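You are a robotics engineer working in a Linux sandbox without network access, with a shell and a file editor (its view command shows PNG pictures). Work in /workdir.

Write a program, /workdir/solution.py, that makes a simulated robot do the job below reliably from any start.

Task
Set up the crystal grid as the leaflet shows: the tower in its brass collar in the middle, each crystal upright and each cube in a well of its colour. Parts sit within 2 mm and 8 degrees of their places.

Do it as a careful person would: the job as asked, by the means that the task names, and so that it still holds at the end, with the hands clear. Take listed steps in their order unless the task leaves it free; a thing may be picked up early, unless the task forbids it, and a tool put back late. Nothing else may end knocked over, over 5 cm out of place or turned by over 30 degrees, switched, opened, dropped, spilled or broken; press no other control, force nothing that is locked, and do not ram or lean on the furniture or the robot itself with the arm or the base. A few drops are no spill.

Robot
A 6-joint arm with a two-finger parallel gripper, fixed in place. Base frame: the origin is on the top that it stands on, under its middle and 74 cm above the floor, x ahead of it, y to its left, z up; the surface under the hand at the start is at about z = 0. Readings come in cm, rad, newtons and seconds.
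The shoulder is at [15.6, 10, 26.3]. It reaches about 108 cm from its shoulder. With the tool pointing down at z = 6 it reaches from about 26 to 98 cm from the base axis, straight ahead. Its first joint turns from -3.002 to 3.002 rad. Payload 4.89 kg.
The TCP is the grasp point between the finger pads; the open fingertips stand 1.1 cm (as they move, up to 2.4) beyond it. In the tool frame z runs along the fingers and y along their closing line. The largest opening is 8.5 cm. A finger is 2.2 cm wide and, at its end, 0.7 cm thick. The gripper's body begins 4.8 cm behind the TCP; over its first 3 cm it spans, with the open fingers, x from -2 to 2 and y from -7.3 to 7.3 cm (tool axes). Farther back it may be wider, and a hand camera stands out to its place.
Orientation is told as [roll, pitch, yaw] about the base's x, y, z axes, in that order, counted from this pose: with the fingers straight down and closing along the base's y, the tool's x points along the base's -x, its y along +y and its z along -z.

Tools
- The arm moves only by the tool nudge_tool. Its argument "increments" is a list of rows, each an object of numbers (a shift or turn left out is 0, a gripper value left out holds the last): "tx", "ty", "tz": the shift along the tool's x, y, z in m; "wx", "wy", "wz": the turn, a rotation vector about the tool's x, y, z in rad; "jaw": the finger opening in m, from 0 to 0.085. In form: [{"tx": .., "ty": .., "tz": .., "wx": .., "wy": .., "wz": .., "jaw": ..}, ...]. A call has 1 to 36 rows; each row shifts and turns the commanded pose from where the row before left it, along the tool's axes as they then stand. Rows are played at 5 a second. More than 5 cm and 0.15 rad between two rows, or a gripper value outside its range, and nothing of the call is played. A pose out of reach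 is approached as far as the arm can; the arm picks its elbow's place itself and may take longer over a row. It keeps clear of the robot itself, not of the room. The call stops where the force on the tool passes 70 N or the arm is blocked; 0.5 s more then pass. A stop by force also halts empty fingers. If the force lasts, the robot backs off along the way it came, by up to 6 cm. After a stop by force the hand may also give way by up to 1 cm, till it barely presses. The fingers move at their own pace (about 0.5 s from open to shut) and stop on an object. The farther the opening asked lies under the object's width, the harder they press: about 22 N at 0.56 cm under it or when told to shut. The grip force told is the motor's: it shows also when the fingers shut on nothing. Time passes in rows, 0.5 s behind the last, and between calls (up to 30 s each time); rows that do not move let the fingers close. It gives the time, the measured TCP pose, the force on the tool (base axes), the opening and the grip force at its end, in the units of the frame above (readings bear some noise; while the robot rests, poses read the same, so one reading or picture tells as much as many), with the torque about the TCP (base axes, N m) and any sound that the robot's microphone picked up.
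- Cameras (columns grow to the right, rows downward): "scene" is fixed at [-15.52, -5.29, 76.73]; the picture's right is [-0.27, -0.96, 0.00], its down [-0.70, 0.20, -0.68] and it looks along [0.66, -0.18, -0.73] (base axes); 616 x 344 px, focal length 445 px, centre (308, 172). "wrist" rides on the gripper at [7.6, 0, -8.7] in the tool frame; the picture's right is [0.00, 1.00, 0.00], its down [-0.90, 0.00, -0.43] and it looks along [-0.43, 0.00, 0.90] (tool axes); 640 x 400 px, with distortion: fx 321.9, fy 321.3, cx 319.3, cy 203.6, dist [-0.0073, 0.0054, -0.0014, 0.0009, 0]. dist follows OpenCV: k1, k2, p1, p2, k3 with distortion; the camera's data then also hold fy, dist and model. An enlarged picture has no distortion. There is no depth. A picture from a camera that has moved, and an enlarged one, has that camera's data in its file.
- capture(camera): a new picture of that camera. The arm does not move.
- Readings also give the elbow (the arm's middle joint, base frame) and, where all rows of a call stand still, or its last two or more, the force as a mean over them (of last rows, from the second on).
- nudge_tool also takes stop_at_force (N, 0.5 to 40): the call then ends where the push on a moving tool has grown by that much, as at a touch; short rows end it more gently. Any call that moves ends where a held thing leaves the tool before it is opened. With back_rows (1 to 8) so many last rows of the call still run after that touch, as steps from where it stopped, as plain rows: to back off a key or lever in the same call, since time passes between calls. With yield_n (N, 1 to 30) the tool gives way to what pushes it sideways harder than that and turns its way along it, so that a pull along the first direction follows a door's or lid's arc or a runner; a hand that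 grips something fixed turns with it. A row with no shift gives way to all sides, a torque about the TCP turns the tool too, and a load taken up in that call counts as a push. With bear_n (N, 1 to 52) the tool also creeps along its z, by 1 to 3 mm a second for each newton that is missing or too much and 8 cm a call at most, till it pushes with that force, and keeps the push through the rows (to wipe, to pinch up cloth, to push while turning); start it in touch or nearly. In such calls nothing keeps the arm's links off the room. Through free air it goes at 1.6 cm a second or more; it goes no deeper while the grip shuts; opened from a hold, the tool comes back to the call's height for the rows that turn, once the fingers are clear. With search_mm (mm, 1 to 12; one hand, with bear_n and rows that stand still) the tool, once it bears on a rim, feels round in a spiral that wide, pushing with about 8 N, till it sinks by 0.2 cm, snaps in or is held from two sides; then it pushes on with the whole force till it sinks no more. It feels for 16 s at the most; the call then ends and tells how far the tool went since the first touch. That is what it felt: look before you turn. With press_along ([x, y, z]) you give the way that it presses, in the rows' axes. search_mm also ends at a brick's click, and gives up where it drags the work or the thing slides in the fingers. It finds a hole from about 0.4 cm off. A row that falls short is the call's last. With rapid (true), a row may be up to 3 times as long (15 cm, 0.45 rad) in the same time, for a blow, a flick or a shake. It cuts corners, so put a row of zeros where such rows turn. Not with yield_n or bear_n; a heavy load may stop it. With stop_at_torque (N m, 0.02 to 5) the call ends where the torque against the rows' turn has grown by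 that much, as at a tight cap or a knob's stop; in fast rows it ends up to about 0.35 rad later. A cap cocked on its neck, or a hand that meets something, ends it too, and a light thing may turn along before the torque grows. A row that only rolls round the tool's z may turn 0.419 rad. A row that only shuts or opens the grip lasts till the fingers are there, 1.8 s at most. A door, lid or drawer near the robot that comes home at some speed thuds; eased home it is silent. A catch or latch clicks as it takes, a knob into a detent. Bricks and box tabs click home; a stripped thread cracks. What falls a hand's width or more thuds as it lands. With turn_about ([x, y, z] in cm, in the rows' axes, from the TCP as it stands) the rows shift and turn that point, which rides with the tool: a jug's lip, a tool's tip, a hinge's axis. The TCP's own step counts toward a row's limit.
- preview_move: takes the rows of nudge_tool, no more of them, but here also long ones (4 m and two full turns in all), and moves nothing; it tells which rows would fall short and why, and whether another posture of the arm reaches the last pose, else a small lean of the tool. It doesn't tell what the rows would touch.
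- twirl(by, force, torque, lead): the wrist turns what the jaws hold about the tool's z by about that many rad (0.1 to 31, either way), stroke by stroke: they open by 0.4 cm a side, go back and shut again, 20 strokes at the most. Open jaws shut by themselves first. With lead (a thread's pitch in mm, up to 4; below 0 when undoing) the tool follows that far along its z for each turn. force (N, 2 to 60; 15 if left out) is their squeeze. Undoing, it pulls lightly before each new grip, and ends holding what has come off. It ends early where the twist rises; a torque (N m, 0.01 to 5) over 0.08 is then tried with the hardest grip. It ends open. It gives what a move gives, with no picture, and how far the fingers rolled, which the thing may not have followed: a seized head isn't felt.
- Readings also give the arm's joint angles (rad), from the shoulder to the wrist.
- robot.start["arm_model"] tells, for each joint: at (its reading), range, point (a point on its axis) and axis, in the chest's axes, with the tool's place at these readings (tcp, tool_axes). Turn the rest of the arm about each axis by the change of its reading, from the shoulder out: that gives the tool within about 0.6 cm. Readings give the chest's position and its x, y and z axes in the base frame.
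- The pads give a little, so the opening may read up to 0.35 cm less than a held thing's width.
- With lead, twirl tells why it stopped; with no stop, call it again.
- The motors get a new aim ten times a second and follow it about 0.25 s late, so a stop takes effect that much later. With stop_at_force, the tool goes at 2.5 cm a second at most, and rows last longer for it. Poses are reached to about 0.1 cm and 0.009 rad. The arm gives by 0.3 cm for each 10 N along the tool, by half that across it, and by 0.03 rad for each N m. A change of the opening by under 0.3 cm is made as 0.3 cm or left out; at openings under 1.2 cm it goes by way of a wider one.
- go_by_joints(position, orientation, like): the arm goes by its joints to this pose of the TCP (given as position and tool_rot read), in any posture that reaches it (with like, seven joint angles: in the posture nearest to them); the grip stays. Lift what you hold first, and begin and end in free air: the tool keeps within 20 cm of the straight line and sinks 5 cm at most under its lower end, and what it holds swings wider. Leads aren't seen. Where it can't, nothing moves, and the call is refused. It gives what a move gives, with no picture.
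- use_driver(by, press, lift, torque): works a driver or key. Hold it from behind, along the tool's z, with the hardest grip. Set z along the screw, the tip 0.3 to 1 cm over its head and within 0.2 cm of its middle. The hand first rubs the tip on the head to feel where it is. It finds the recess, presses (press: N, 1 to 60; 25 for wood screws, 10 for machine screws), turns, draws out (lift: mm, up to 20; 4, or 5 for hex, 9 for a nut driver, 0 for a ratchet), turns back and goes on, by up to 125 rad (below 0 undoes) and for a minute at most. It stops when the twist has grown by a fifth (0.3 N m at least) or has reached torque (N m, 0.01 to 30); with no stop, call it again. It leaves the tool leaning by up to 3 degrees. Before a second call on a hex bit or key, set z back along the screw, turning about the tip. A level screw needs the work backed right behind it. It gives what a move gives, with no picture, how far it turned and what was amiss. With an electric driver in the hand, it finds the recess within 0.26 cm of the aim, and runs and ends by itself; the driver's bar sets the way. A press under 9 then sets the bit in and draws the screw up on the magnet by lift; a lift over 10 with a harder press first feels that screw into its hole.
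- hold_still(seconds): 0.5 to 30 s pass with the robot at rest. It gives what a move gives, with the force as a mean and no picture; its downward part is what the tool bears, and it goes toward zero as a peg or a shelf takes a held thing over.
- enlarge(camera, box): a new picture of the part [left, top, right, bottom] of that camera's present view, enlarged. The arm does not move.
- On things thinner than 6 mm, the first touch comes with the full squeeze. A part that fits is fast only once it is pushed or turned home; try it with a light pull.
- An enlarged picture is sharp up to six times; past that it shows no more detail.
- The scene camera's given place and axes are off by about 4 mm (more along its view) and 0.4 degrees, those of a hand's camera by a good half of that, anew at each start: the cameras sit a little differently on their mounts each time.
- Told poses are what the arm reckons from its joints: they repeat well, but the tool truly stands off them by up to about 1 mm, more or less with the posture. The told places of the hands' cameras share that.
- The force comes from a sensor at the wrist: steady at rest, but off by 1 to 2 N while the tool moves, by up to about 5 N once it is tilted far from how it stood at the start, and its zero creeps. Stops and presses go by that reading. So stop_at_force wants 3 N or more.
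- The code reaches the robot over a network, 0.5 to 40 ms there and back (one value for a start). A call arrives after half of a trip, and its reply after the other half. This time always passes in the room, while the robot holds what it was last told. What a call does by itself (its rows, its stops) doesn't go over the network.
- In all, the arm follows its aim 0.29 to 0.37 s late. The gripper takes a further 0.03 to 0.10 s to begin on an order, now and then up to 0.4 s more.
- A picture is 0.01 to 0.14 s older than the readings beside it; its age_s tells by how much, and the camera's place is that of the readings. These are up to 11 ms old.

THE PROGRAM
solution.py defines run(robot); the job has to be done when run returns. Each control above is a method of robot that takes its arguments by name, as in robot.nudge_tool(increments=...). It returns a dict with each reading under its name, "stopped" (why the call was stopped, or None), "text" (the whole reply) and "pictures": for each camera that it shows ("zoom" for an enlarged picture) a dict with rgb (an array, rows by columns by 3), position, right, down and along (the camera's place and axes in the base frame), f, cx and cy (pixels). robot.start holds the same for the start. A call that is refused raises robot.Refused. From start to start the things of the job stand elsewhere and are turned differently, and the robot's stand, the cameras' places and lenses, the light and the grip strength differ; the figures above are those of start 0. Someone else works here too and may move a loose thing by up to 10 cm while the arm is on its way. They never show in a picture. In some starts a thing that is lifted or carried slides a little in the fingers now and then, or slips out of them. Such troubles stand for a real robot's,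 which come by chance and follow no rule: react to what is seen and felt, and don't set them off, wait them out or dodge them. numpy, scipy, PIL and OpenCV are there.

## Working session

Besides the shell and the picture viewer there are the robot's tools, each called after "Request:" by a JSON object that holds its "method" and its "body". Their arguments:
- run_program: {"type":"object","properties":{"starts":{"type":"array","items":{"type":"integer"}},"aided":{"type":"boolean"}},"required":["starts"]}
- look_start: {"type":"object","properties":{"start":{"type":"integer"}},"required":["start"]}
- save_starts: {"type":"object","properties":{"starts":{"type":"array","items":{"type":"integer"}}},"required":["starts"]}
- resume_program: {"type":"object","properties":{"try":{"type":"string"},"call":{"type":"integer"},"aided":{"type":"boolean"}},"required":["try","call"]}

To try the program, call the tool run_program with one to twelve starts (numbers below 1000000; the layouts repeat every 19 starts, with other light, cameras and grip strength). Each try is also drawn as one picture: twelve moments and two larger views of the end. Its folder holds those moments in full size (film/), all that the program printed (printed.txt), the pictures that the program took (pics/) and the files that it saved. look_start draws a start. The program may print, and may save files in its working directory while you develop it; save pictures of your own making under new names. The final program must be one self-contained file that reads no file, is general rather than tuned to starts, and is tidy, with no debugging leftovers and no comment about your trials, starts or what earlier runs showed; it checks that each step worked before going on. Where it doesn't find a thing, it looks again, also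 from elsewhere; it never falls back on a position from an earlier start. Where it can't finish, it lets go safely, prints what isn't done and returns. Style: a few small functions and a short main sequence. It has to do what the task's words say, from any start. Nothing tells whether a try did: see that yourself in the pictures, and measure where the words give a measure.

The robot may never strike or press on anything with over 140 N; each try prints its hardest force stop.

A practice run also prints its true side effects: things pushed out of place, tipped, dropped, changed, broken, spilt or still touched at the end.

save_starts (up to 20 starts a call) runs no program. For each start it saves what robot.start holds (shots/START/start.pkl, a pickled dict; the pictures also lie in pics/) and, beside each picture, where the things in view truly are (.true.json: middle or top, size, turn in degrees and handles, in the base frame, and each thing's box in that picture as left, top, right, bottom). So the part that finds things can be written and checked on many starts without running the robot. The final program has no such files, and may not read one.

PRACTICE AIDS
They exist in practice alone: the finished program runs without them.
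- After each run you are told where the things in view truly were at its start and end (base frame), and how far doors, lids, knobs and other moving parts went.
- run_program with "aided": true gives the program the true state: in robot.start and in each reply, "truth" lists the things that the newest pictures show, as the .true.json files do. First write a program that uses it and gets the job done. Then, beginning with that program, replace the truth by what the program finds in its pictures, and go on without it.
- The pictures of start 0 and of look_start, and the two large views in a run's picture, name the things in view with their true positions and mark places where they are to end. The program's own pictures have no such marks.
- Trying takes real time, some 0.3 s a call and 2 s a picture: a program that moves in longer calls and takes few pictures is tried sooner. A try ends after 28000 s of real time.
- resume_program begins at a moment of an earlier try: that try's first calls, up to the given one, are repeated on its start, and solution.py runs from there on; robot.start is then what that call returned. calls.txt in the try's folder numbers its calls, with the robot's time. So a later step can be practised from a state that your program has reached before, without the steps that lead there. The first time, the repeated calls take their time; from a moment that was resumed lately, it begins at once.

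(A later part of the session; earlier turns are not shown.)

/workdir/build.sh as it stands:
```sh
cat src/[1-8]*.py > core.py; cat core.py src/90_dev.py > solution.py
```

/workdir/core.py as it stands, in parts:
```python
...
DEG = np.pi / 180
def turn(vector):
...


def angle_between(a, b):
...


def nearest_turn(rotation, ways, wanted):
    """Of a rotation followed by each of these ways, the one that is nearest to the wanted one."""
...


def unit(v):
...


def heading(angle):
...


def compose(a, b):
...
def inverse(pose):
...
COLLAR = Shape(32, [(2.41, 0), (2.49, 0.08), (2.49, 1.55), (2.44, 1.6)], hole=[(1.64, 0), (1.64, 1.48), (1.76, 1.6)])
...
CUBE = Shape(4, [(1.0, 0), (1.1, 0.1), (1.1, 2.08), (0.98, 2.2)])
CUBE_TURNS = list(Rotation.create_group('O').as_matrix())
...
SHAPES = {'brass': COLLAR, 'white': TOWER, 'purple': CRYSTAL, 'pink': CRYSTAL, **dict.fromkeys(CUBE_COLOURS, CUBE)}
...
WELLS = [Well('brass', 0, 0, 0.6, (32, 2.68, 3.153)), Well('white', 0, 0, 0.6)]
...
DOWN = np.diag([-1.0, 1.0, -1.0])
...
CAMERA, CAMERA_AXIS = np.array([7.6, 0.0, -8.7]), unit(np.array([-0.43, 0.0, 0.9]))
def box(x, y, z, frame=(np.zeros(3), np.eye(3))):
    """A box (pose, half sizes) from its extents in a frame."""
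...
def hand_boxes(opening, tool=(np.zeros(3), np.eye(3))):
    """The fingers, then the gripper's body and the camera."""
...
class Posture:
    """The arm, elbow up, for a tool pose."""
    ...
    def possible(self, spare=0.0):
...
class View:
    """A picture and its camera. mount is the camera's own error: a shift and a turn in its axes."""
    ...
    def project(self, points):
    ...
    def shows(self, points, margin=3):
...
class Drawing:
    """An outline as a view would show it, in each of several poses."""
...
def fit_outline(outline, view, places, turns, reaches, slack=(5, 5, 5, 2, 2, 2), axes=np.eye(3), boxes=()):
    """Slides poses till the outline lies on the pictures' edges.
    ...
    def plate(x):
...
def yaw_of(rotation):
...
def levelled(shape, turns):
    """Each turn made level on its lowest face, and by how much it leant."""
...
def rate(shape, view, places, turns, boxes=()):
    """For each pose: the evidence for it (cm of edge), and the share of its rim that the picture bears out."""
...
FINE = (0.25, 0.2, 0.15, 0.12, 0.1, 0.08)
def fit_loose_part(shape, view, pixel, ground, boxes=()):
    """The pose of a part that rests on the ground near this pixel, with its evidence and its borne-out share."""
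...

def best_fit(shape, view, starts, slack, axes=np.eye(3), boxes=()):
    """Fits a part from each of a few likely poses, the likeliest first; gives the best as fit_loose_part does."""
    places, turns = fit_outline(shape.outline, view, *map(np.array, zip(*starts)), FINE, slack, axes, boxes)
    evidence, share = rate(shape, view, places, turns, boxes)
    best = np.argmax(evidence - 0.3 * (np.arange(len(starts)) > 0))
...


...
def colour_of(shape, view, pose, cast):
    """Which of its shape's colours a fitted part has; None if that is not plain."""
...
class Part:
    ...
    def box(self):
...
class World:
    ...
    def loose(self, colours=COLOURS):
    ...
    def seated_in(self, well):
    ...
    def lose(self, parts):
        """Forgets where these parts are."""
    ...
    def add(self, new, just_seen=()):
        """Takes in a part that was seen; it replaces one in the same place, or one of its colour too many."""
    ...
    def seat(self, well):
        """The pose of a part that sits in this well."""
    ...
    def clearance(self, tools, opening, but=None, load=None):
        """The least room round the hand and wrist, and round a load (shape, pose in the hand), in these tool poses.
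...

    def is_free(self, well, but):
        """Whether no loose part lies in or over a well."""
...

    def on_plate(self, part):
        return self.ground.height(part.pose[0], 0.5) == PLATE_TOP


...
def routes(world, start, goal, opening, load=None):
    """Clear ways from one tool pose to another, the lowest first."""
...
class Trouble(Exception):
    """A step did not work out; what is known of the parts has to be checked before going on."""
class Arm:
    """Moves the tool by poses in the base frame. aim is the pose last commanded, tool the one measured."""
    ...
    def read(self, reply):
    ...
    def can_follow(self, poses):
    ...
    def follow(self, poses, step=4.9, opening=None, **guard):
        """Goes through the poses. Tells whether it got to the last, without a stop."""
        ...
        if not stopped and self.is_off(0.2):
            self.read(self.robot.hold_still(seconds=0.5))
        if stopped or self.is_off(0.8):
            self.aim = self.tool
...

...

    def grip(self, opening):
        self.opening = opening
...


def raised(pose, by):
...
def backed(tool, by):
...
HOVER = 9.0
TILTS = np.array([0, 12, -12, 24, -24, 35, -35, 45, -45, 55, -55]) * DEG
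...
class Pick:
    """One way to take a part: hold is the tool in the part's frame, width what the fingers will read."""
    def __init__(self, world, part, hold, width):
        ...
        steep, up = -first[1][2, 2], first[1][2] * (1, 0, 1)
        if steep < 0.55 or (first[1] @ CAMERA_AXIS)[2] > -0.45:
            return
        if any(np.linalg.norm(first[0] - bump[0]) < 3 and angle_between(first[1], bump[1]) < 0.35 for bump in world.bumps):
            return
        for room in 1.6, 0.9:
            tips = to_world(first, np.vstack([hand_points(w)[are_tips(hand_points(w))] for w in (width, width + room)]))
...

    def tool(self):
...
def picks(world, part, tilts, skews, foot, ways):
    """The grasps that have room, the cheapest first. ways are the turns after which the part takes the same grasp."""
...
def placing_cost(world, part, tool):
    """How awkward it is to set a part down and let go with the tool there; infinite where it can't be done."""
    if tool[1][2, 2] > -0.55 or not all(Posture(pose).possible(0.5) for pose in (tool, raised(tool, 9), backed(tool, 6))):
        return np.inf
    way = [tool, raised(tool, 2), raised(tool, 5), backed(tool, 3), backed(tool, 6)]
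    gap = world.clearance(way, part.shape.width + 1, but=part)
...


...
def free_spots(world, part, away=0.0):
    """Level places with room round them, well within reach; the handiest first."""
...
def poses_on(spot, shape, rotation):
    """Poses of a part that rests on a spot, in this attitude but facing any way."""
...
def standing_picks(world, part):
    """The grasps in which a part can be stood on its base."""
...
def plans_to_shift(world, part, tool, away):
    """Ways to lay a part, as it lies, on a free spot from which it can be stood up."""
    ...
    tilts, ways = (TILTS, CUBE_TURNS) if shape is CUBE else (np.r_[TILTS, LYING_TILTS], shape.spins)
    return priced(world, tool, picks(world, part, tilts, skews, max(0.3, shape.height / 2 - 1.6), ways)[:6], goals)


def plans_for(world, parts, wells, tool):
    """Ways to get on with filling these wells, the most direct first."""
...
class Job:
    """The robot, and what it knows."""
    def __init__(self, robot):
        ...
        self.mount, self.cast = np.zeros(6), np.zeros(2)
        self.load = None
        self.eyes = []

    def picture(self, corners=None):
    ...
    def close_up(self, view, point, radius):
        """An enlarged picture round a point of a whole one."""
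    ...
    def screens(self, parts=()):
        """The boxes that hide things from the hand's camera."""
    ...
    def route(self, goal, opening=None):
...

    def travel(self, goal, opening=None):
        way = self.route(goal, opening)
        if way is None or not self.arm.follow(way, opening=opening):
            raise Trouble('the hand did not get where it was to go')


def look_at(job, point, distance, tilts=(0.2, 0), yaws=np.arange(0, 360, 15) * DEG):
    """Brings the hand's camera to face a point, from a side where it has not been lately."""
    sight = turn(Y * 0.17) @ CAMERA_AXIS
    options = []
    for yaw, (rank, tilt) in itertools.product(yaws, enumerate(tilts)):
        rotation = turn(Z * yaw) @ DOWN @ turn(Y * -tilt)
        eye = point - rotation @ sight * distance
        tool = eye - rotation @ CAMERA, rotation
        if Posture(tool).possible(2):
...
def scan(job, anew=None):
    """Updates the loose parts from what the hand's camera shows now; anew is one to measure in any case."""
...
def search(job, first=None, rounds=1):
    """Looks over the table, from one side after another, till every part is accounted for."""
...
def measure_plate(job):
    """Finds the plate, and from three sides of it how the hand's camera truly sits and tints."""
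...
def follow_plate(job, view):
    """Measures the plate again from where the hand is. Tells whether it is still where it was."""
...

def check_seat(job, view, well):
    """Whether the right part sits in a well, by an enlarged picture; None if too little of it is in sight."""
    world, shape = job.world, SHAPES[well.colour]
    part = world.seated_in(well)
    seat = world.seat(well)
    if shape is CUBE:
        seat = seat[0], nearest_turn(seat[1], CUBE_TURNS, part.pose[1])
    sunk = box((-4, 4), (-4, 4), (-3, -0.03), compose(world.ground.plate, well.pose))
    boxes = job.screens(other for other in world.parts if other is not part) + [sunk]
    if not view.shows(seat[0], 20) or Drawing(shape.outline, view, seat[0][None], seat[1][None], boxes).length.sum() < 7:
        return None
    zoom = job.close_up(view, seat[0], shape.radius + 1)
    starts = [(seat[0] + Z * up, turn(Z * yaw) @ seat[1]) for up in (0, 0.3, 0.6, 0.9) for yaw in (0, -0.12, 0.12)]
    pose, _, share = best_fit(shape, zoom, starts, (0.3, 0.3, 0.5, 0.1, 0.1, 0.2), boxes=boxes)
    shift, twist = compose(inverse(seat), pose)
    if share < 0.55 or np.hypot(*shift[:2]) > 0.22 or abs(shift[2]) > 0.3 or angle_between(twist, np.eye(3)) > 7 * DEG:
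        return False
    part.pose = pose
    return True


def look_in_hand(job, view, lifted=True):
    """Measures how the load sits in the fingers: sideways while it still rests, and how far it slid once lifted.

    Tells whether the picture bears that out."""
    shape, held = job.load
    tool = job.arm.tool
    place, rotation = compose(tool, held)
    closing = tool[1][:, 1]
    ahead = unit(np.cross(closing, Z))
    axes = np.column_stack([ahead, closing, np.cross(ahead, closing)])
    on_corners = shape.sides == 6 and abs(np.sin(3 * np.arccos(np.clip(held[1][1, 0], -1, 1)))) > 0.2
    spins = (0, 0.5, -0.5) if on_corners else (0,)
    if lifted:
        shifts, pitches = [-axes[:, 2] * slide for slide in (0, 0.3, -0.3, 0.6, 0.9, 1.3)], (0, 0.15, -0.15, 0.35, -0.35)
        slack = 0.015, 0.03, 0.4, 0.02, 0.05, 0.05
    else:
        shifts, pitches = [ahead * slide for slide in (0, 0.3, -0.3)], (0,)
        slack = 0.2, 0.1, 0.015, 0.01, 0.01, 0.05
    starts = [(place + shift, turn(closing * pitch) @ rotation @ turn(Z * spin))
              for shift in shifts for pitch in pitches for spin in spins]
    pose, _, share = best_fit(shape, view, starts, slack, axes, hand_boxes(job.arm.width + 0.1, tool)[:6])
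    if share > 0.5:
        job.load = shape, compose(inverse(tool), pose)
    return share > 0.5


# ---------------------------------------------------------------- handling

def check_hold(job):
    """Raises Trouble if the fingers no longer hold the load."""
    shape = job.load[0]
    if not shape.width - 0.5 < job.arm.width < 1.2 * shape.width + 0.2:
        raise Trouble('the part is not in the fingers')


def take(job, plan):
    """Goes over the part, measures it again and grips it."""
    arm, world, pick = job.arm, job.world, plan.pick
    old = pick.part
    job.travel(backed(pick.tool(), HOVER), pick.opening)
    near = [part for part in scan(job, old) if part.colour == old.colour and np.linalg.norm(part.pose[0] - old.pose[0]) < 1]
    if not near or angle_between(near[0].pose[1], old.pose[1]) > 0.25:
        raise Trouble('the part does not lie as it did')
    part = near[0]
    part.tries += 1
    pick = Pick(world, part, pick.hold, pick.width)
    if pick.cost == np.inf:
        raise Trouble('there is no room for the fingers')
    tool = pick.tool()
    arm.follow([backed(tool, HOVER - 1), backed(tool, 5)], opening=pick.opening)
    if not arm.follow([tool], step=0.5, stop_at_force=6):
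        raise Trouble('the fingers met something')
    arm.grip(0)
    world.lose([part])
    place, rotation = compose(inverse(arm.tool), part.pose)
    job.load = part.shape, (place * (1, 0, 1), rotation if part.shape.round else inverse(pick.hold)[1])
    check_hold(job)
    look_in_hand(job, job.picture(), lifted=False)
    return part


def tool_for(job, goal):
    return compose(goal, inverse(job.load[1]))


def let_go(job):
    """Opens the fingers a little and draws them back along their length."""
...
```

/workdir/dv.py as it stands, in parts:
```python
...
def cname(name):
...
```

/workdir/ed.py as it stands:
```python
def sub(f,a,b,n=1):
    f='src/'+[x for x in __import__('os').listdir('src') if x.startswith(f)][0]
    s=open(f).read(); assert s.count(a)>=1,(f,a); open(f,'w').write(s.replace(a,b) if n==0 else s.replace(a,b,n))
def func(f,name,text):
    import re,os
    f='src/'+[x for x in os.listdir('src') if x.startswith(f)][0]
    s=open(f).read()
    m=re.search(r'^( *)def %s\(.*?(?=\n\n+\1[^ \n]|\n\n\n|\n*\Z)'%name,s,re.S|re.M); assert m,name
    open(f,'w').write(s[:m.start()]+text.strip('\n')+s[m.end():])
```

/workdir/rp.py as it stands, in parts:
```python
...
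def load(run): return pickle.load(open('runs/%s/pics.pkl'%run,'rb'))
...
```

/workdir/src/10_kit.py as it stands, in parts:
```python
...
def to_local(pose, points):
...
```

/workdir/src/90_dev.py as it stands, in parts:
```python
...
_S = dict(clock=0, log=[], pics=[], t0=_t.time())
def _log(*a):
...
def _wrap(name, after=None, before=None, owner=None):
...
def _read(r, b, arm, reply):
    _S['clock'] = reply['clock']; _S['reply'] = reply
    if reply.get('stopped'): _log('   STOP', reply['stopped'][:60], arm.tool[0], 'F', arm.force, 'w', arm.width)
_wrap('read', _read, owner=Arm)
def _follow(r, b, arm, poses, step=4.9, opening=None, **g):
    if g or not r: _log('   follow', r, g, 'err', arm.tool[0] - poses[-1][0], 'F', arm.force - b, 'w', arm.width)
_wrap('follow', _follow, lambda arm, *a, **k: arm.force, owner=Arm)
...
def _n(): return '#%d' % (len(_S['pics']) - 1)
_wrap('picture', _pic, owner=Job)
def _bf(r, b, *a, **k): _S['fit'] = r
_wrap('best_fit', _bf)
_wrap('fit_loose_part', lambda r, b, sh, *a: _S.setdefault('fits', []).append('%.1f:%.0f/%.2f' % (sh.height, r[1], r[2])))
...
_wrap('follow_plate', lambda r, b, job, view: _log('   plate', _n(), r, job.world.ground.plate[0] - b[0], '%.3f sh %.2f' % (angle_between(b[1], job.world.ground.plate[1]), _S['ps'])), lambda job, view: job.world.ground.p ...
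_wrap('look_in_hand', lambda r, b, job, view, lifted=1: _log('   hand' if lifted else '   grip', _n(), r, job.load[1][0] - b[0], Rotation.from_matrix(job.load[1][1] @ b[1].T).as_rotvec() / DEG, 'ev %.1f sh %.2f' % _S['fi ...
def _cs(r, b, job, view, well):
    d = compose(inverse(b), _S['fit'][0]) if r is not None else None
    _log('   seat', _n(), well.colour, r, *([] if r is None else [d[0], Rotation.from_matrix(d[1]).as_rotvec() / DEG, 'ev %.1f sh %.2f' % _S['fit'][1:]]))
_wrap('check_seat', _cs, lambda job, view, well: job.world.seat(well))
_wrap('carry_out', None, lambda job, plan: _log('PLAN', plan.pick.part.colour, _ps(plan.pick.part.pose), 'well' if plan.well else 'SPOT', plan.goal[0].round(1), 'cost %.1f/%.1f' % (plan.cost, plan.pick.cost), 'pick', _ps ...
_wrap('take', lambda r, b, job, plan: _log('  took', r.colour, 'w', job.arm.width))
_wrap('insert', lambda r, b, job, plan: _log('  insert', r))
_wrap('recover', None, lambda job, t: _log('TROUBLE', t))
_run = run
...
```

```bash
cd /workdir && python t_ins.py 008_start1 008_start11 008_start17 008_start2 008_start4 008_start5 008_start6 008_start9 2>&1 | cut -c1-170
```

```text
008_start1 white qu off(tool) [ 0.04 -0.02] part [ 0.05 -0.07  0.  ] well [ 0.06 -0.03] arm [0.04 0.02]
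008_start1 purple c off(tool) [0.08 0.05] part [ 0.06 -0.01 -0.03] well [-0.03 -0.06] arm [-0.01  0.  ]
008_start1 pink cry off(tool) [0.02 0.09] part [0.02 0.02 0.  ] well [-0.01 -0.04] arm [-0.01  0.03]
008_start1 mean [ 0.03  0.01  0.21  0.05 -0.06 -0.01  0.01 -0.05 -0.01  0.02] 
     sd [0.04 0.03 0.41 0.03 0.04 0.05 0.03 0.01 0.02 0.02] mount [-0.19  0.04 -0.01]
008_start11 pink cry off(tool) [ 0.02 -0.02] part [ 0.02 -0.05  0.05] well [ 0.05 -0.01] arm [0.05 0.02]
008_start11 pink cry off(tool) [-0.    0.02] part [ 0.04 -0.05 -0.07] well [ 0.05 -0.01] arm [0.01 0.06]
008_start11 purple c off(tool) [0.02 0.06] part [0.07 0.01 0.03] well [ 0.03 -0.02] arm [-0.02  0.02]
008_start11 blue sto off(tool) [0.11 0.03] part [ 0.07 -0.03  0.01] well [ 0.03 -0.06] arm [0.08 0.  ]
008_start11 mean [ 0.01  0.02  0.29  0.03 -0.02 -0.01  0.03 -0.03  0.01  0.02] 
     sd [0.04 0.03 0.45 0.03 0.02 0.05 0.01 0.01 0.03 0.02] mount [ 0.09 -0.06  0.29]
008_start17 pink cry off(tool) [ 0.01 -0.  ] part [ 0.08 -0.07 -0.06] well [ 0.04 -0.01] arm [-0.03  0.05]
008_start17 blue sto off(tool) [0.06 0.03] part [ 0.07 -0.06 -0.04] well [ 0.03 -0.03] arm [0.02 0.06]
008_start17 mean [ 0.01  0.01  0.14  0.04 -0.04 -0.03  0.03 -0.02 -0.01  0.03] 
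     sd [0.04 0.03 0.35 0.04 0.04 0.05 0.02 0.02 0.03 0.02] mount [ 0.19 -0.04  0.17]
008_start2 orange s off(tool) [0.12 0.11] part [ 0.19 -0.03 -0.07] well [ 0.09 -0.13] arm [0.02 0.01]
008_start2 blue sto off(tool) [0.02 0.06] part [-0.01 -0.08 -0.03] well [ 0.02 -0.15] arm [ 0.04 -0.01]
008_start2 mean [ 0.02  0.02  0.14  0.14 -0.06 -0.02  0.12 -0.08  0.    0.  ] 
     sd [0.05 0.05 0.35 0.07 0.05 0.09 0.04 0.05 0.03 0.02] mount [0.12 0.04 0.24]
008_start4 pink cry off(tool) [-0.08 -0.02] part [-0.1   0.02  0.05] well [-0.02  0.04] arm [0. 0.]
008_start4 pink cry off(tool) [0.01 0.04] part [0.1  0.03 0.01] well [ 0.1  -0.01] arm [0.02 0.01]
008_start4 red ston off(tool) [ 0.   -0.03] part [ 0.12 -0.   -0.06] well [0.06 0.04] arm [-0.06  0.02]
008_start4 mean [-0.    0.03  0.21  0.04  0.04 -0.    0.05  0.02  0.01  0.01] 
     sd [0.07 0.06 0.41 0.08 0.04 0.07 0.05 0.03 0.03 0.01] mount [ 0.12 -0.   -0.21]
008_start5 teal sto off(tool) [-0.18  0.02] part [-0.32  0.04  0.35] well [ 0.04 -0.09] arm [ 0.01 -0.11]
008_start5 red ston off(tool) [-0.02 -0.  ] part [-0.04 -0.07 -0.  ] well [ 0.01 -0.1 ] arm [ 0.02 -0.04]
008_start5 yellow s off(tool) [ 0.07 -0.14] part [ 0.01 -0.18  0.03] well [ 0.03 -0.12] arm [ 0.09 -0.07]
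008_start5 mean [-0.01  0.01  0.21 -0.    0.02  0.01  0.03  0.02  0.    0.  ] 
     sd [0.06 0.06 0.41 0.11 0.07 0.1  0.06 0.07 0.03 0.05] mount [-0.06 -0.1   0.35]
008_start6 brass co off(tool) [-0.04  0.01] part [-0.08  0.03  0.13] well [-0.01 -0.01] arm [ 0.03 -0.03]
008_start6 pink cry off(tool) [-0.01  0.06] part [ 0.03  0.01 -0.03] well [ 0.01 -0.02] arm [-0.03  0.04]
008_start6 purple c off(tool) [-0.11  0.09] part [-0.1   0.03 -0.04] well [-0.01 -0.03] arm [-0.02  0.02]
008_start6 pink cry off(tool) [-0.07 -0.05] part [-0.06 -0.04  0.11] well [0.05 0.  ] arm [ 0.04 -0.  ]
008_start6 teal sto off(tool) [-0.07 -0.03] part [ 0.   -0.01 -0.19] well [ 0.02 -0.02] arm [ 0.   -0.04]
008_start6 mean [-0.02  0.03  0.42  0.01  0.   -0.02  0.01 -0.02 -0.01  0.  ] 
     sd [0.05 0.05 0.49 0.06 0.03 0.11 0.03 0.02 0.03 0.03] mount [-0.36  0.03  0.41]
008_start9 mean [-0.    0.01  0.   -0.04 -0.01  0.01 -0.04 -0.01 -0.    0.01] 
     sd [0.06 0.05 0.   0.07 0.09 0.08 0.03 0.07 0.03 0.02] mount [-0.08  0.09  0.02]
ok [0.01 0.06 0.1 ] bad [0.02 0.06 0.15]
[ 0.    0.02  0.2   0.04 -0.02 -0.01  0.03 -0.02  0.    0.01] [0.06 0.05 0.4  0.08 0.06 0.08 0.06 0.05 0.03 0.03]
```

```bash
cd /workdir && cp core.py solution.py && cat >> solution.py <<'EOF'

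np.set_printoptions(precision=2, suppress=True, linewidth=200)
def run(robot):
    arm = Arm(robot); top = arm.tool; seat = top[0][2] - 1.1
    def rep(tag):
        z = robot.enlarge(camera='wrist', box=[220, 200, 420, 325])
        tr = [(t['centre'], t['tilt']) for t in z['truth'] if 'collar' in t['name'] or 'plate' in t['name']]
        print(tag, 'h %.2f' % (arm.tool[0][2] - seat), ((arm.tool[0] - top[0]) @ top[1])[:2], 'F', arm.force, tr)
        return tr[0]
    for off in (0, 0), (0, 0), (0.12, 0), (-0.12, 0), (0, 0.13), (0, -0.13), (0.2, 0), (-0.2, 0), (0, 0.25):
        start = top[0] + top[1] @ np.r_[off, 0], top[1]
        arm.follow([raised(arm.aim, top[0][2] + 0.5 - arm.aim[0][2])])
        arm.follow([start])
        arm.follow([raised(start, -1.15)], step=0.15, stop_at_force=6)
        rep('%s down' % (off,))
        arm.grip(5.7); robot.hold_still(seconds=0.5)
        c = rep('    open')
        arm.follow([raised(top, -0.5)]); arm.follow([raised(top, -1.1)])
        arm.grip(0)
        if c[1] > 1 or c[0][2] > 2.95: rep('    grip')
EOF
```

```text
(no output)
```

Request:
{"method": "resume_program", "body": {"try": "008_start6", "call": 45, "aided": true}}

```text
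start 6: the program ran to its end; ended at 138 s after 91 calls; force stops 0; side effects: grid collar is still touched; picture: runs/013_start6/film.png
truly, at the start (base frame, cm): brass collar middle [42.0, -25.5, 1.7], turned -90.0 degrees; white quartz tower middle [32.2, 30.1, 5.1], turned 60.0 degrees; purple crystal point middle [42.2, -14.2, 3.4], turned -4.0 degrees; pink crystal point middle [39.9, -20.3, 3.4], turned -62.0 degrees; purple crystal point middle [38.3, 32.8, 3.4], turned -34.0 degrees; pink crystal point middle [39.1, 20.3, 3.4], turned 138.0 degrees; purple crystal point middle [40.3, 26.7, 3.4], turned 106.0 degrees; pink crystal point middle [40.3, -30.5, 3.4], turned 9.0 degrees; red stone cube middle [35.4, -22.7, 2.0], turned -170.0 degrees; yellow stone cube middle [35.9, 42.3, 1.1], turned -22.0 degrees; green stone cube middle [41.9, 38.0, 2.0], turned 88.0 degrees; teal stone cube middle [30.8, -20.4, 2.0], turned -53.0 degrees; blue stone cube middle [23.7, -24.4, 1.1], turned -59.0 degrees
truly, at the end (base frame, cm): brass collar middle [39.0, 3.5, 3.2], turned -32.0 degrees; white quartz tower middle [32.2, 30.1, 5.1], turned 60.0 degrees; purple crystal point middle [42.2, -14.2, 3.4], turned -4.0 degrees; pink crystal point middle [39.9, -20.3, 3.4], turned -62.0 degrees; purple crystal point middle [38.3, 32.8, 3.4], turned -34.0 degrees; pink crystal point middle [39.1, 20.3, 3.4], turned 138.0 degrees; purple crystal point middle [40.3, 26.7, 3.4], turned 106.0 degrees; pink crystal point middle [40.3, -30.5, 3.4], turned 9.0 degrees; red stone cube middle [35.4, -22.7, 2.0], turned -170.0 degrees; yellow stone cube middle [35.9, 42.3, 1.1], turned -22.0 degrees; green stone cube middle [41.9, 38.0, 2.0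], turned 88.0 degrees; teal stone cube middle [30.8, -20.4, 2.0], turned -53.0 degrees; blue stone cube middle [23.7, -24.4, 1.1], turned -59.0 degrees; crystal grid plate middle [39.0, 3.5, 1.8], turned -90.0 degrees; crystal grid board middle [39.0, 3.5, 0.5], turned -90.0 degrees; crystal grid leaflet middle [63.0, 3.5, 13.3], turned -90.0 degrees
(0, 0) down h 0.30 [0.09 0.01] F [-0.2 -0.1 -0.4] [([39.0, 3.5, 3.2], 7), ([39.0, 3.5, 1.8], 0)]
    open h 0.29 [-0.01 -0.05] F [0.  0.2 0.5] [([39.0, 3.5, 2.9], 0), ([39.0, 3.5, 1.8], 0)]
(0, 0) down h -0.05 [-0.05  0.03] F [-0.2  0.6  4.7] [([39.0, 3.5, 2.9], 0), ([39.0, 3.5, 1.8], 0)]
    open h -0.05 [-0.05  0.03] F [0.5 0.1 0.3] [([39.0, 3.5, 2.9], 0), ([39.0, 3.5, 1.8], 0)]
(0.12, 0) down h 0.26 [-0.04 -0.02] F [-0.8  0.7  5. ] [([39.0, 3.5, 3.2], 6), ([39.0, 3.5, 1.8], 0)]
    open h 0.26 [-0.04 -0.02] F [ 0.5  0.5 -0.1] [([39.0, 3.5, 2.9], 0), ([39.0, 3.5, 1.8], 0)]
(-0.12, 0) down h 0.37 [-0.08 -0.01] F [-1.1  0.2  0.9] [([39.1, 3.5, 3.3], 4), ([39.0, 3.5, 1.8], 0)]
    open h 0.36 [-0.16 -0.04] F [0.  0.  0.2] [([38.9, 3.5, 2.9], 0), ([39.0, 3.5, 1.8], 0)]
(0, 0.13) down h 0.48 [-0.03  0.05] F [ 0.8  0.  -1. ] [([39.0, 3.6, 3.3], 0), ([39.0, 3.5, 1.8], 0)]
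    open h 0.47 [-0.07  0.19] F [0.6 0.  0.3] [([39.0, 3.6, 2.9], 0), ([39.0, 3.5, 1.8], 0)]
(0, -0.13) down h 0.51 [ 0.01 -0.06] F [ 0.2  1.5 -0.5] [([39.0, 3.4, 3.4], 3), ([39.0, 3.5, 1.8], 0)]
    open h 0.51 [ 0.01 -0.06] F [0.3 0.1 0.5] [([39.0, 3.5, 2.9], 0), ([39.0, 3.5, 1.8], 0)]
(0.2, 0) down h 0.48 [0.13 0.03] F [ 0.8 -0.6 -0.9] [([38.8, 3.6, 3.4], 5), ([39.0, 3.5, 1.8], 0)]
    open h 0.48 [0.13 0.03] F [ 0.6  0.2 -0.2] [([39.1, 3.5, 2.9], 0), ([39.0, 3.5, 1.8], 0)]
(-0.2, 0) down h 0.58 [-0.18 -0.02] F [ 0.1  0.4 -1.1] [([39.2, 3.4, 3.5], 6), ([39.0, 3.5, 1.8], 0)]
    open h 0.59 [-0.18 -0.02] F [0.1 0.6 0.1] [([38.9, 3.5, 2.9], 0), ([39.0, 3.5, 1.8], 0)]
(0, 0.25) down h 0.59 [-0.04  0.27] F [ 0.2  0.6 -1.4] [([39.1, 3.8, 3.5], 0), ([39.0, 3.5, 1.8], 0)]
    open h 0.54 [-0.03  0.26] F [0.1 0.4 0.1] [([39.0, 3.7, 3.3], 9), ([39.0, 3.5, 1.8], 0)]
    grip h 0.03 [0.05 0.01] F [0.9 0.5 0.6] [([39.0, 3.5, 3.2], 7), ([39.0, 3.5, 1.8], 0)]
```

```bash
cd /workdir && cp -r src src_bak1 && python - <<'EOF'
from ed import *
func('40','best_fit','''
def refit(shape, view, starts, slack, axes=np.eye(3), boxes=()):
    """Fits a part from each of these poses. Gives the places, the turns, and what rate says of them."""
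    places, turns = fit_outline(shape.outline, view, *map(np.array, zip(*starts)), FINE, slack, axes, boxes)
    return places, turns, *rate(shape, view, places, turns, boxes)
''')
func('80','check_seat','''
def check_seat(job, view, well):
    """By an enlarged picture: 1 if its part sits in a well, -1 if it does not, 0 if that is not plain."""
    world, shape = job.world, SHAPES[well.colour]
    part, (place, upright) = world.seated_in(well), world.seat(well)
    rotation = upright
    if shape is CUBE:
        rotation = nearest_turn(upright, CUBE_TURNS, part.pose[1])
    elif shape is COLLAR:
        rotation = turn(Z * yaw_of(part.pose[1]))
    sunk = box((-4, 4), (-4, 4), (-3, -0.03), compose(world.ground.plate, well.pose))
    boxes = job.screens(other for other in world.parts if other is not part) + [sunk]
    if not view.shows(place, 20) or Drawing(shape.outline, view, place[None], rotation[None], boxes).length.sum() < 7:
        return 0
    zoom = job.close_up(view, place, shape.radius + 1)
    base = place - Z * shape.height / 2
    leans = [turn(upright @ heading(way) * lean) for lean in (0.2, 0.4) for way in np.arange(0, 360, 30) * DEG]
    astray = [(base + Z * shape.width / 2 * np.hypot(*lean[2, :2]) + lean @ (place - base), lean @ rotation) for lean in leans]
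    astray += [(place + Z * up, rotation) for up in (0.6, 0.9)]
    places, turns, evidence, _ = refit(shape, zoom, astray, (0.06, 0.06, 0.03, 0.02, 0.02, 0.1), boxes=boxes)
    against = evidence[(places[:, 2] > place[2] + 0.4) | (turns[:, 2] @ rotation[2] < np.cos(0.13))].max(initial=0)
    seated = [(place + 0.09 * shift, turn(Z * yaw) @ rotation) for shift in (0 * X, X, -X, Y, -Y) for yaw in (0, -0.06, 0.06)]
    places, turns, evidence, share = refit(shape, zoom, seated, (0.06, 0.06, 0.03, 0.01, 0.01, 0.05), boxes=boxes)
    best = evidence.argmax()
    pose = places[best], turns[best]
    if share[best] < 0.55 or evidence[best] < against - 1 or np.linalg.norm((pose[0] - place)[:2]) > 0.25:
        return -1
    if colour_of(shape, zoom, pose, job.cast) not in (None, well.colour):
        return -1
    part.pose = pose
    return int(evidence[best] > against)
''')
func('80','look_in_hand','''
def look_in_hand(job, view, lifted=True):
    """Measures how the load sits in the fingers: sideways while it still rests, and how far it slid once lifted.

    Unless the picture plainly tells otherwise, it is taken to sit as it did."""
    shape, held = job.load
    tool = job.arm.tool
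    place, rotation = compose(tool, held)
    closing = tool[1][:, 1]
    ahead = unit(np.cross(closing, Z))
    up = np.cross(ahead, closing)
    on_corners = shape.sides == 6 and abs(np.sin(3 * np.arccos(np.clip(held[1][1, 0], -1, 1)))) > 0.2
    spins = (0, 0.5, -0.5) if on_corners and not shape.round else (0,)
    if lifted:
        shifts, pitches = [-up * slide for slide in (0, 0.3, -0.3, 0.6, 0.9, 1.3)], (0, 0.15, -0.15, 0.35, -0.35)
        slack = 0.03, 0.03, 0.15, 0.02, 0.02, 0.05
    else:
        shifts, pitches = [ahead * slide for slide in (0, 0.3, -0.3)], (0,)
        slack = 0.2, 0.1, 0.015, 0.01, 0.01, 0.05
    starts = [(place + shift, turn(closing * pitch) @ rotation @ turn(Z * spin))
              for shift in shifts for pitch in pitches for spin in spins]
    places, turns, evidence, share = refit(shape, view, starts, slack, np.column_stack([ahead, closing, up]),
                                           hand_boxes(job.arm.width + 0.1, tool)[:6])
    pitched = np.abs(np.cross(rotation[:, 2], turns[:, :, 2]) @ closing)
    best = np.argmax(evidence - 7 * pitched - np.minimum(2.5 * np.linalg.norm(places - place, axis=1), 0.5))
    if share[best] > 0.5:
        job.load = shape, compose(inverse(tool), (places[best], turns[best]))
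''')
s=open('src/80_job.py').read()
a=s.index('# ---------------------------------------------------------------- handling')
s=s[:a]+'''# ---------------------------------------------------------------- handling

def take(job, plan):
    """Goes over the part, measures it again and grips it."""
    arm, world, pick = job.arm, job.world, plan.pick
    old = pick.part
    job.travel(backed(pick.tool(), HOVER), pick.opening)
    near = [part for part in scan(job, old) if part.colour == old.colour and np.linalg.norm(part.pose[0] - old.pose[0]) < 1]
    if not near or angle_between(near[0].pose[1], old.pose[1]) > 0.25:
        raise Trouble('the part does not lie as it did')
    part = near[0]
    part.tries += 1
    pick = Pick(world, part, pick.hold, pick.width)
    if pick.cost == np.inf:
        raise Trouble('there is no room for the fingers')
    tool = pick.tool()
    if not (arm.follow([backed(tool, HOVER - 1), backed(tool, 5)], opening=pick.opening)
            and arm.follow([tool], step=0.5, stop_at_force=6)):
        world.bumps.append(tool)
        raise Trouble('the fingers met something')
    arm.grip(0)
    world.lose([part])
    if not arm.holds(part.shape):
        raise Trouble('the fingers did not shut on the part')
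    place, rotation = compose(inverse(arm.tool), part.pose)
    job.part, job.load = part, (part.shape, (place * (1, 0, 1), rotation if part.shape.round else inverse(pick.hold)[1]))
    look_in_hand(job, job.picture(), lifted=False)


def tool_for(job, goal):
    return compose(goal, inverse(job.load[1]))


def let_go(job):
    """Opens the fingers a little and draws them back along their length."""
    arm = job.arm
    arm.grip(min(max(arm.width, job.load[0].width if job.load else 0) + 1.0, 8.5))
    job.part = job.load = None
    arm.follow([backed(arm.aim, 6)])


def insert(job, plan):
    """Lowers the load into its well, feeling for the way in where it bears on the rim. Tells whether it went in."""
    arm, world, well = job.arm, job.world, plan.well
    spin = world.seat(well)[1].T @ plan.goal[1]
    mouth = COLLAR.height if well.colour == 'white' else well.depth

    def home():
        return tool_for(job, compose(world.seat(well), (np.zeros(3), spin)))

    def short():
        job.check_hold()
        return arm.tool[0][2] - home()[0][2]

    def measure():
        job.check_hold()
        view = job.picture()
        look_in_hand(job, view)
        return follow_plate(job, view)

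    for _ in range(3):
        job.travel(raised(home(), mouth + 7))
        if measure():
            break
    for attempt in range(3):
        if world.clearance([home()], arm.width) < -0.1 or not world.is_free(well):
            return False
        arm.follow([raised(home(), max(short(), mouth + 1)), raised(home(), mouth + 1)])
        measure()
        arm.follow([raised(home(), mouth + 0.5)])
        arm.follow([raised(home(), -0.1)], step=0.15, stop_at_force=6 if job.part.shape.round else 9)
        if job.part.shape.round and short() < mouth:
            return True  # past the rim, the collar slips home once it is let go
        if 0.25 < short() < mouth + 0.4 and not job.part.shape.round:
            arm.feel_in(3 + attempt)
        if short() < 0.3:
            return True
        arm.follow([raised(arm.aim, mouth + 1 - min(short(), mouth))])
    return False


def set_down(job, goal):
    """Lowers the load on a free spot till it touches."""
    job.travel(raised(tool_for(job, goal), 4))
    look_in_hand(job, job.picture())
    shape, held = job.load
    rotation = job.arm.aim[1] @ held[1]
    tool = tool_for(job, (goal[0], levelled(shape, rotation[None])[0][0]))
    job.arm.follow([raised(tool, 3), raised(tool, 1)])
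    job.arm.follow([raised(tool, -0.3)], step=0.12, stop_at_force=3.5)
    job.check_hold()


def put_aside(job):
    """Sets the load down on a free spot, the way it is held."""
    job.part.pose = compose(job.arm.tool, job.load[1])
    for spot in free_spots(job.world, job.part):
        for goal in poses_on(spot, job.part.shape, job.part.pose[1]):
            tool = tool_for(job, goal)
            if placing_cost(job.world, job.part, tool) < np.inf and job.route(raised(tool, 4)):
                return set_down(job, goal)
    raise Trouble('there is no free spot')


def release(job, well=None):
    """Lets go of the load where it is, and looks at the result."""
    world, part = job.world, job.part
    part.pose, part.well = compose(job.arm.tool, job.load[1]), well
    if well:
        part.pose = world.seat(well)[0], part.pose[1]
    let_go(job)
    world.lost.remove(part)
    world.parts.append(part)
    job.arm.follow([backed(job.arm.aim, HOVER - 6)])
    if not well:
        scan(job, part)
    elif check_seat(job, job.picture(), well) < 1:
        inspect(job, [well])


def carry_out(job, plan):
    """Takes a part and puts it in its well or on its spot."""
    take(job, plan)
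    if not plan.well:
        set_down(job, plan.goal)
        release(job)
    elif insert(job, plan):
        release(job, plan.well)
    else:
        raise Trouble('the part did not go in')


def inspect(job, wells):
    """Looks at filled wells from two sides or more; a part that is not seen to sit in its well is loose again."""
    world = job.world
    votes = {well: 0 for well in wells if world.seated_in(well)}
    for _ in range(4):
        unsettled = [well for well, vote in votes.items() if abs(vote) < 2]
        if unsettled and look_at(job, world.ground.plate[0], 30):
            view = job.picture()
            follow_plate(job, view)
            for well in unsettled:
                votes[well] += check_seat(job, view, well)
    for well, vote in votes.items():
        if vote < 0:
            world.seated_in(well).well = None


def free_hand(job):
    """After a step that failed: sets down what the fingers still hold, opens them and draws back."""
    arm = job.arm
    arm.rest()
    if job.load and arm.width > 1.5:
        try:
            put_aside(job)
            return release(job)
        except Trouble:
            if arm.width > 1.5:
                arm.follow([raised(arm.aim, 1 - arm.aim[0][2])], step=0.3, stop_at_force=4)
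    if arm.opening == 0:
        let_go(job)
    elif arm.aim[0][2] < 10:
        arm.follow([backed(arm.aim, 6)])


def feasible(job, plan):
    """Whether there is a way for the whole plan, and the arm can follow it."""
    world, pick = job.world, plan.pick
    tool, place = pick.tool(), compose(plan.goal, pick.hold)
    there = next(routes(world, job.arm.aim, backed(tool, HOVER), max(pick.opening, job.arm.width)), None)
    parts, world.parts = world.parts, [part for part in world.parts if part is not pick.part]
    onward = next(routes(world, tool, raised(place, 8), pick.width, (pick.part.shape, inverse(pick.hold))), None)
    world.parts = parts
    if there is None or onward is None:
        return False
    return job.arm.can_follow(there[::-4][::-1] + [tool] + onward[::-4][::-1] + [place, backed(place, HOVER)])


def fill(job, wells):
    """Fills the wells of one step of the leaflet."""
    world = job.world
    for _ in range(8 + 3 * len(wells)):
        empty = [well for well in wells if not world.seated_in(well)]
        if not empty:
            return
        search(job)
        plans = plans_for(world, world.loose([well.colour for well in empty]), empty, job.arm.aim)
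        plan = next((plan for plan in plans if feasible(job, plan)), None)
        if plan is None:
            return
        try:
            carry_out(job, plan)
        except Trouble:
            last_seen = job.arm.tool[0]
            free_hand(job)
            search(job, last_seen)


def run(robot):
    job = Job(robot)
    try:
        measure_plate(job)
    except Trouble as trouble:
        print(f'Nothing is done: {trouble}.')
        return
    for _ in range(3):
        for step in WELLS[:1], WELLS[1:2], WELLS[2:8], WELLS[8:]:
            fill(job, step)
        inspect(job, WELLS[1:])
        empty = [well.colour for well in WELLS if not job.world.seated_in(well)]
        if not empty:
            return
    print('Not in their wells:', ', '.join(empty))
'''
open('src/80_job.py','w').write(s)
func('80','travel','''
    def travel(self, goal, opening=None):
        """Goes to a pose through free air. A pose that the hand did not get to is not tried again."""
        way = self.route(goal, opening)
        arrived = way and self.arm.follow(way, opening=opening)
        self.check_hold()
        if not arrived:
            self.world.bumps.append(backed(goal, -HOVER))
            raise Trouble('the hand did not get where it was to go')

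    def check_hold(self):
        if self.load and not self.arm.holds(self.load[0]):
            raise Trouble('the part is no longer in the fingers')
''')
sub('80',"        self.load = None\n        self.eyes","        self.part = self.load = None\n        self.eyes")
sub('60','''            self.read(self.robot.hold_still(seconds=0.5))
        if stopped''','''            self.rest()
        if stopped''')
sub('60','''    def grip(self, opening):''','''    def rest(self):
        self.read(self.robot.hold_still(seconds=0.5))

    def feel_in(self, search_mm):
        """Bears down on a rim and feels round till what the fingers hold sinks in."""
        self.read(self.robot.nudge_tool(increments=[{'tz': 0.0}] * 10, bear_n=8, search_mm=search_mm,
                                        press_along=(-self.aim[1][2]).tolist()))
        self.aim = self.tool

    def holds(self, shape):
        return shape.width - 0.5 < self.width < 1.2 * shape.width + 0.2

    def grip(self, opening):''')
sub('50',"def is_free(self, well, but):","def is_free(self, well, but=None):")
sub('50','''    def on_plate(self, part):''','''    def bumped(self, tool):
        """Whether the hand has failed to get to a pose like this one."""
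        return any(np.linalg.norm(tool[0] - bump[0]) < 4 and angle_between(tool[1], bump[1]) < 0.35 for bump in self.bumps)

    def on_plate(self, part):''')
sub('70','''        if steep < 0.55 or (first[1] @ CAMERA_AXIS)[2] > -0.45:
            return
        if any(np.linalg.norm(first[0] - bump[0]) < 3 and angle_between(first[1], bump[1]) < 0.35 for bump in world.bumps):
            return
''','''        if steep < 0.55 or (first[1] @ CAMERA_AXIS)[2] > -0.45 or world.bumped(first):
            return
''')
sub('70','''    if tool[1][2, 2] > -0.55 or not all(Posture(pose).possible(0.5) for pose in (tool, raised(tool, 9), backed(tool, 6))):
        return np.inf
''','''    if tool[1][2, 2] > -0.55 or world.bumped(tool):
        return np.inf
    if not all(Posture(pose).possible(0.5) for pose in (tool, raised(tool, 9), backed(tool, 6))):
        return np.inf
''')
# dev
s=open('src/90_dev.py').read()
s=s.replace("if g or not r: _log('   follow', r, g, 'err', arm.tool[0] - poses[-1][0],","if g or not r: _log('   follow', r, g, 'err', poses and arm.tool[0] - poses[-1][0],")
s=s.replace("def _bf(r, b, *a, **k): _S['fit'] = r\n_wrap('best_fit', _bf)","def _bf(r, b, *a, **k): _S['fit0'] = _S.get('fit'); i = r[2].argmax(); _S['fit'] = (r[0][i], r[1][i]), r[2][i], r[3][i]\n_wrap('refit', _bf)")
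s=s.replace("_n(), r, job.load[1][0] - b[0]","_n(), True, job.load[1][0] - b[0]")
a=s.index('def _cs('); b=s.index("_wrap('carry_out'")
s=s[:a]+'''def _cs(r, b, job, view, well):
    d = compose(inverse(b[0]), _S['fit'][0]) if _n() != b[1] else None
    _log('   seat', _n(), well.colour, r, *([] if d is None else [d[0], Rotation.from_matrix(d[1]).as_rotvec() / DEG, 'ev %.1f sh %.2f' % _S['fit'][1:], 'alt %.1f' % _S['fit0'][1]]))
_wrap('check_seat', _cs, lambda job, view, well: (job.world.seat(well), _n()))
_wrap('feel_in', lambda r, b, arm, mm: _log('   feel', arm.tool[0] - b[0], 'F', arm.force, (_S['reply']['stopped'] or '')[18:70]), lambda arm, mm: arm.tool, owner=Arm)
'''+s[b:]
s=s.replace("_log('  took', r.colour, 'w', job.arm.width)","_log('  took', job.part.colour, 'w', job.arm.width)")
s=s.replace("_wrap('recover', None, lambda job, t: _log('TROUBLE', t))","_wrap('free_hand', None, lambda job: _log('TROUBLE', __import__('sys').exc_info()[1]))")
s=s.replace("if reply.get('stopped'):","if reply.get('stopped') and 'sank' not in reply['stopped']:")
open('src/90_dev.py','w').write(s)
EOF
sh build.sh; python -m pyflakes core.py 2>/dev/null; python -c "import solution"; time python t_plan.py
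```

```text
start11 2s ['purple SPOT 4.9 t35/55', 'green 2.6 t11/24']
start2 4s ['white SPOT 1.9 t0/0', 'white SPOT 4.1 t55/35', 'red SPOT 4.6 t12/12', 'red SPOT 4.8 t35/55']
start6 5s ['purple 2.9 t12/12', 'pink 2.8 t12/12', 'teal 2.9 t24/24', 'orange SPOT 3.6 t12/12', 'orange SPOT 4.6 t35/55', 'blue SPOT 3.0 t0/0', 'blue SPOT 5.4 t35/55', 'yellow SPOT 2.4 t0/0', 'yellow SPOT 4.5 t45/45']
start0 1s []
start1 3s ['pink SPOT 2.5 t0/0', 'pink SPOT 4.7 t35/55']
start10 3s ['pink SPOT 2.1 t0/0', 'pink SPOT 5.5 t35/55']
start12 2s ['blue SPOT 2.6 t23/35']
start14 2s ['purple SPOT 2.6 t0/0', 'purple SPOT 5.4 t35/55']
start17 3s ['red SPOT 2.8 t0/0', 'red SPOT 5.5 t35/55', 'green SPOT 2.6 t0/0', 'green SPOT 5.2 t35/55']
start4 1s []
start5 3s ['purple SPOT 4.7 t55/35', 'pink SPOT 4.5 t20/20', 'pink SPOT 4.8 t35/55', 'teal 3.3 t20/35']
start8 2s ['purple SPOT 4.6 t55/35']
real	0m53.351s
user	0m54.443s
sys	0m0.378s
```

```bash
cd /workdir && python - <<'EOF'
from ed import *
sub('80',"self.world.bumps.append(backed(goal, -HOVER))","self.world.bumps.append(goal)")
sub('80',"world.bumps.append(tool)","world.bumps.append(backed(tool, HOVER))")
sub('70',"world.bumped(first)","world.bumped(backed(first, HOVER))")
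sub('70',"world.bumped(tool)","world.bumped(raised(tool, 6))")
EOF
sh build.sh; cat dv.py | head -30; cat > t_one.py <<'EOF'
from dv import *
import sys
C=pickle.load(open('calib.pkl','rb'))
f=[k for k in C if 'start11' in k][0]; m,P=C[f]
L=pickle.load(open(f,'rb')); W=World(P)
for e in L:
    if e['tag']=='near':
        t=e['target']; c=cname(t['name']); v=View(e['pic'],m); W.add(Part(c,fit_loose_part(SHAPES[c],v,v.project(np.array(t['centre'])),W.ground)[0]))
red=[p for p in W.parts if p.colour=='red'][0]
print(red.pose, to_local(W.ground.board,red.pose[0]), W.ground.board)
W.parts=[red]
tool=(P[0]+Z*20,DOWN)
print('stand',standing_picks(W,red)); print('spots',free_spots(W,red,4))
print('shift',plans_to_shift(W,red,tool,4))
pk=picks(W,red,TILTS,[0],0.3,CUBE_TURNS); print(len(pk),[(round(p.cost,1),p.tool()[1][:,2].round(2)) for p in pk[:8]])
EOF
python t_one.py
```

```text
import pickle,glob,time
from core import *
np.set_printoptions(precision=2,suppress=True,linewidth=170)
def cname(name):
    return [c for c in SHAPES if c in name][0] if 'grid' not in name else None
def draw(v,shape,pose,img=None,col=(0,255,0),boxes=()):
    if img is None: img=np.ascontiguousarray(v.rgb[...,::-1].astype(np.uint8))
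    o=shape.outline if hasattr(shape,'outline') else shape
    M=Drawing(o,v,pose[0][None],pose[1][None],boxes).match(0.12); s=M.support(0.04)[0]
    for p,q in zip(v.project(M.points[0])[M.seen[0]],s[M.seen[0]]):
        cv2.circle(img,tuple(np.round(p*8).astype(int)),10,(0,int(255*q),int(255*(1-q))),-1,cv2.LINE_AA,3)
    return img
def tile(ims,out,cols,size=None):
    if size: ims=[cv2.resize(i,size,interpolation=cv2.INTER_AREA) for i in ims]
    ims=list(ims)
    while len(ims)%cols: ims.append(ims[0]*0)
    cv2.imwrite(out,np.vstack([np.hstack(ims[i:i+cols]) for i in range(0,len(ims),cols)]))
def label(img,t,y=20):
    cv2.putText(img,t,(4,y),0,0.6,(255,255,0),2); return img
def tilt(R): return np.degrees(np.arccos(np.clip(R[2,2],-1,1)))
(array([ 16.93, -24.02,   1.1 ]), array([[ 0.  , -0.89,  0.46],
       [-0.  ,  0.46,  0.89],
       [-1.  , -0.  , -0.  ]])) [ 26.57 -15.04  -1.6 ] (array([ 43.51, -39.03,   2.7 ]), array([[-1.,  0.,  0.],
       [-0., -1.,  0.],
       [ 0.,  0.,  1.]]))
stand []
spots [array([ 23.5 , -31.05,   0.9 ]), array([ 17.51, -35.06,   0.9 ]), array([ 11.51, -39.06,   0.9 ]), array([ 23.51, -39.05,   0.9 ])]
shift []
0 []
```

```bash
cd /workdir && python - <<'EOF'
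from ed import *
sub('70',"max(0.3, shape.height / 2 - 1.6), ways)","max(0.6, shape.height / 2 - 1.6), ways)")
EOF
sh build.sh; python t_one.py | cut -c1-200
```

```text
(array([ 16.93, -24.02,   1.1 ]), array([[ 0.  , -0.89,  0.46],
       [-0.  ,  0.46,  0.89],
       [-1.  , -0.  , -0.  ]])) [ 26.57 -15.04  -1.6 ] (array([ 43.51, -39.03,   2.7 ]), array([[-1.,  0.,  0.],
       [-0., -1.,  0.],
       [ 0.,  0.,  1.]]))
stand []
spots [array([ 23.5 , -31.05,   0.9 ]), array([ 17.51, -35.06,   0.9 ]), array([ 11.51, -39.06,   0.9 ]), array([ 23.51, -39.05,   0.9 ])]
shift [<core.Plan object at 0x7f7f4832fa10>, <core.Plan object at 0x7f7f6200e470>, <core.Plan object at 0x7f7f61fb8cb0>, <core.Plan object at 0x7f7f47e2dba0>, <core.Plan object at 0x7f7f61f9c670>, <co
0 []
```

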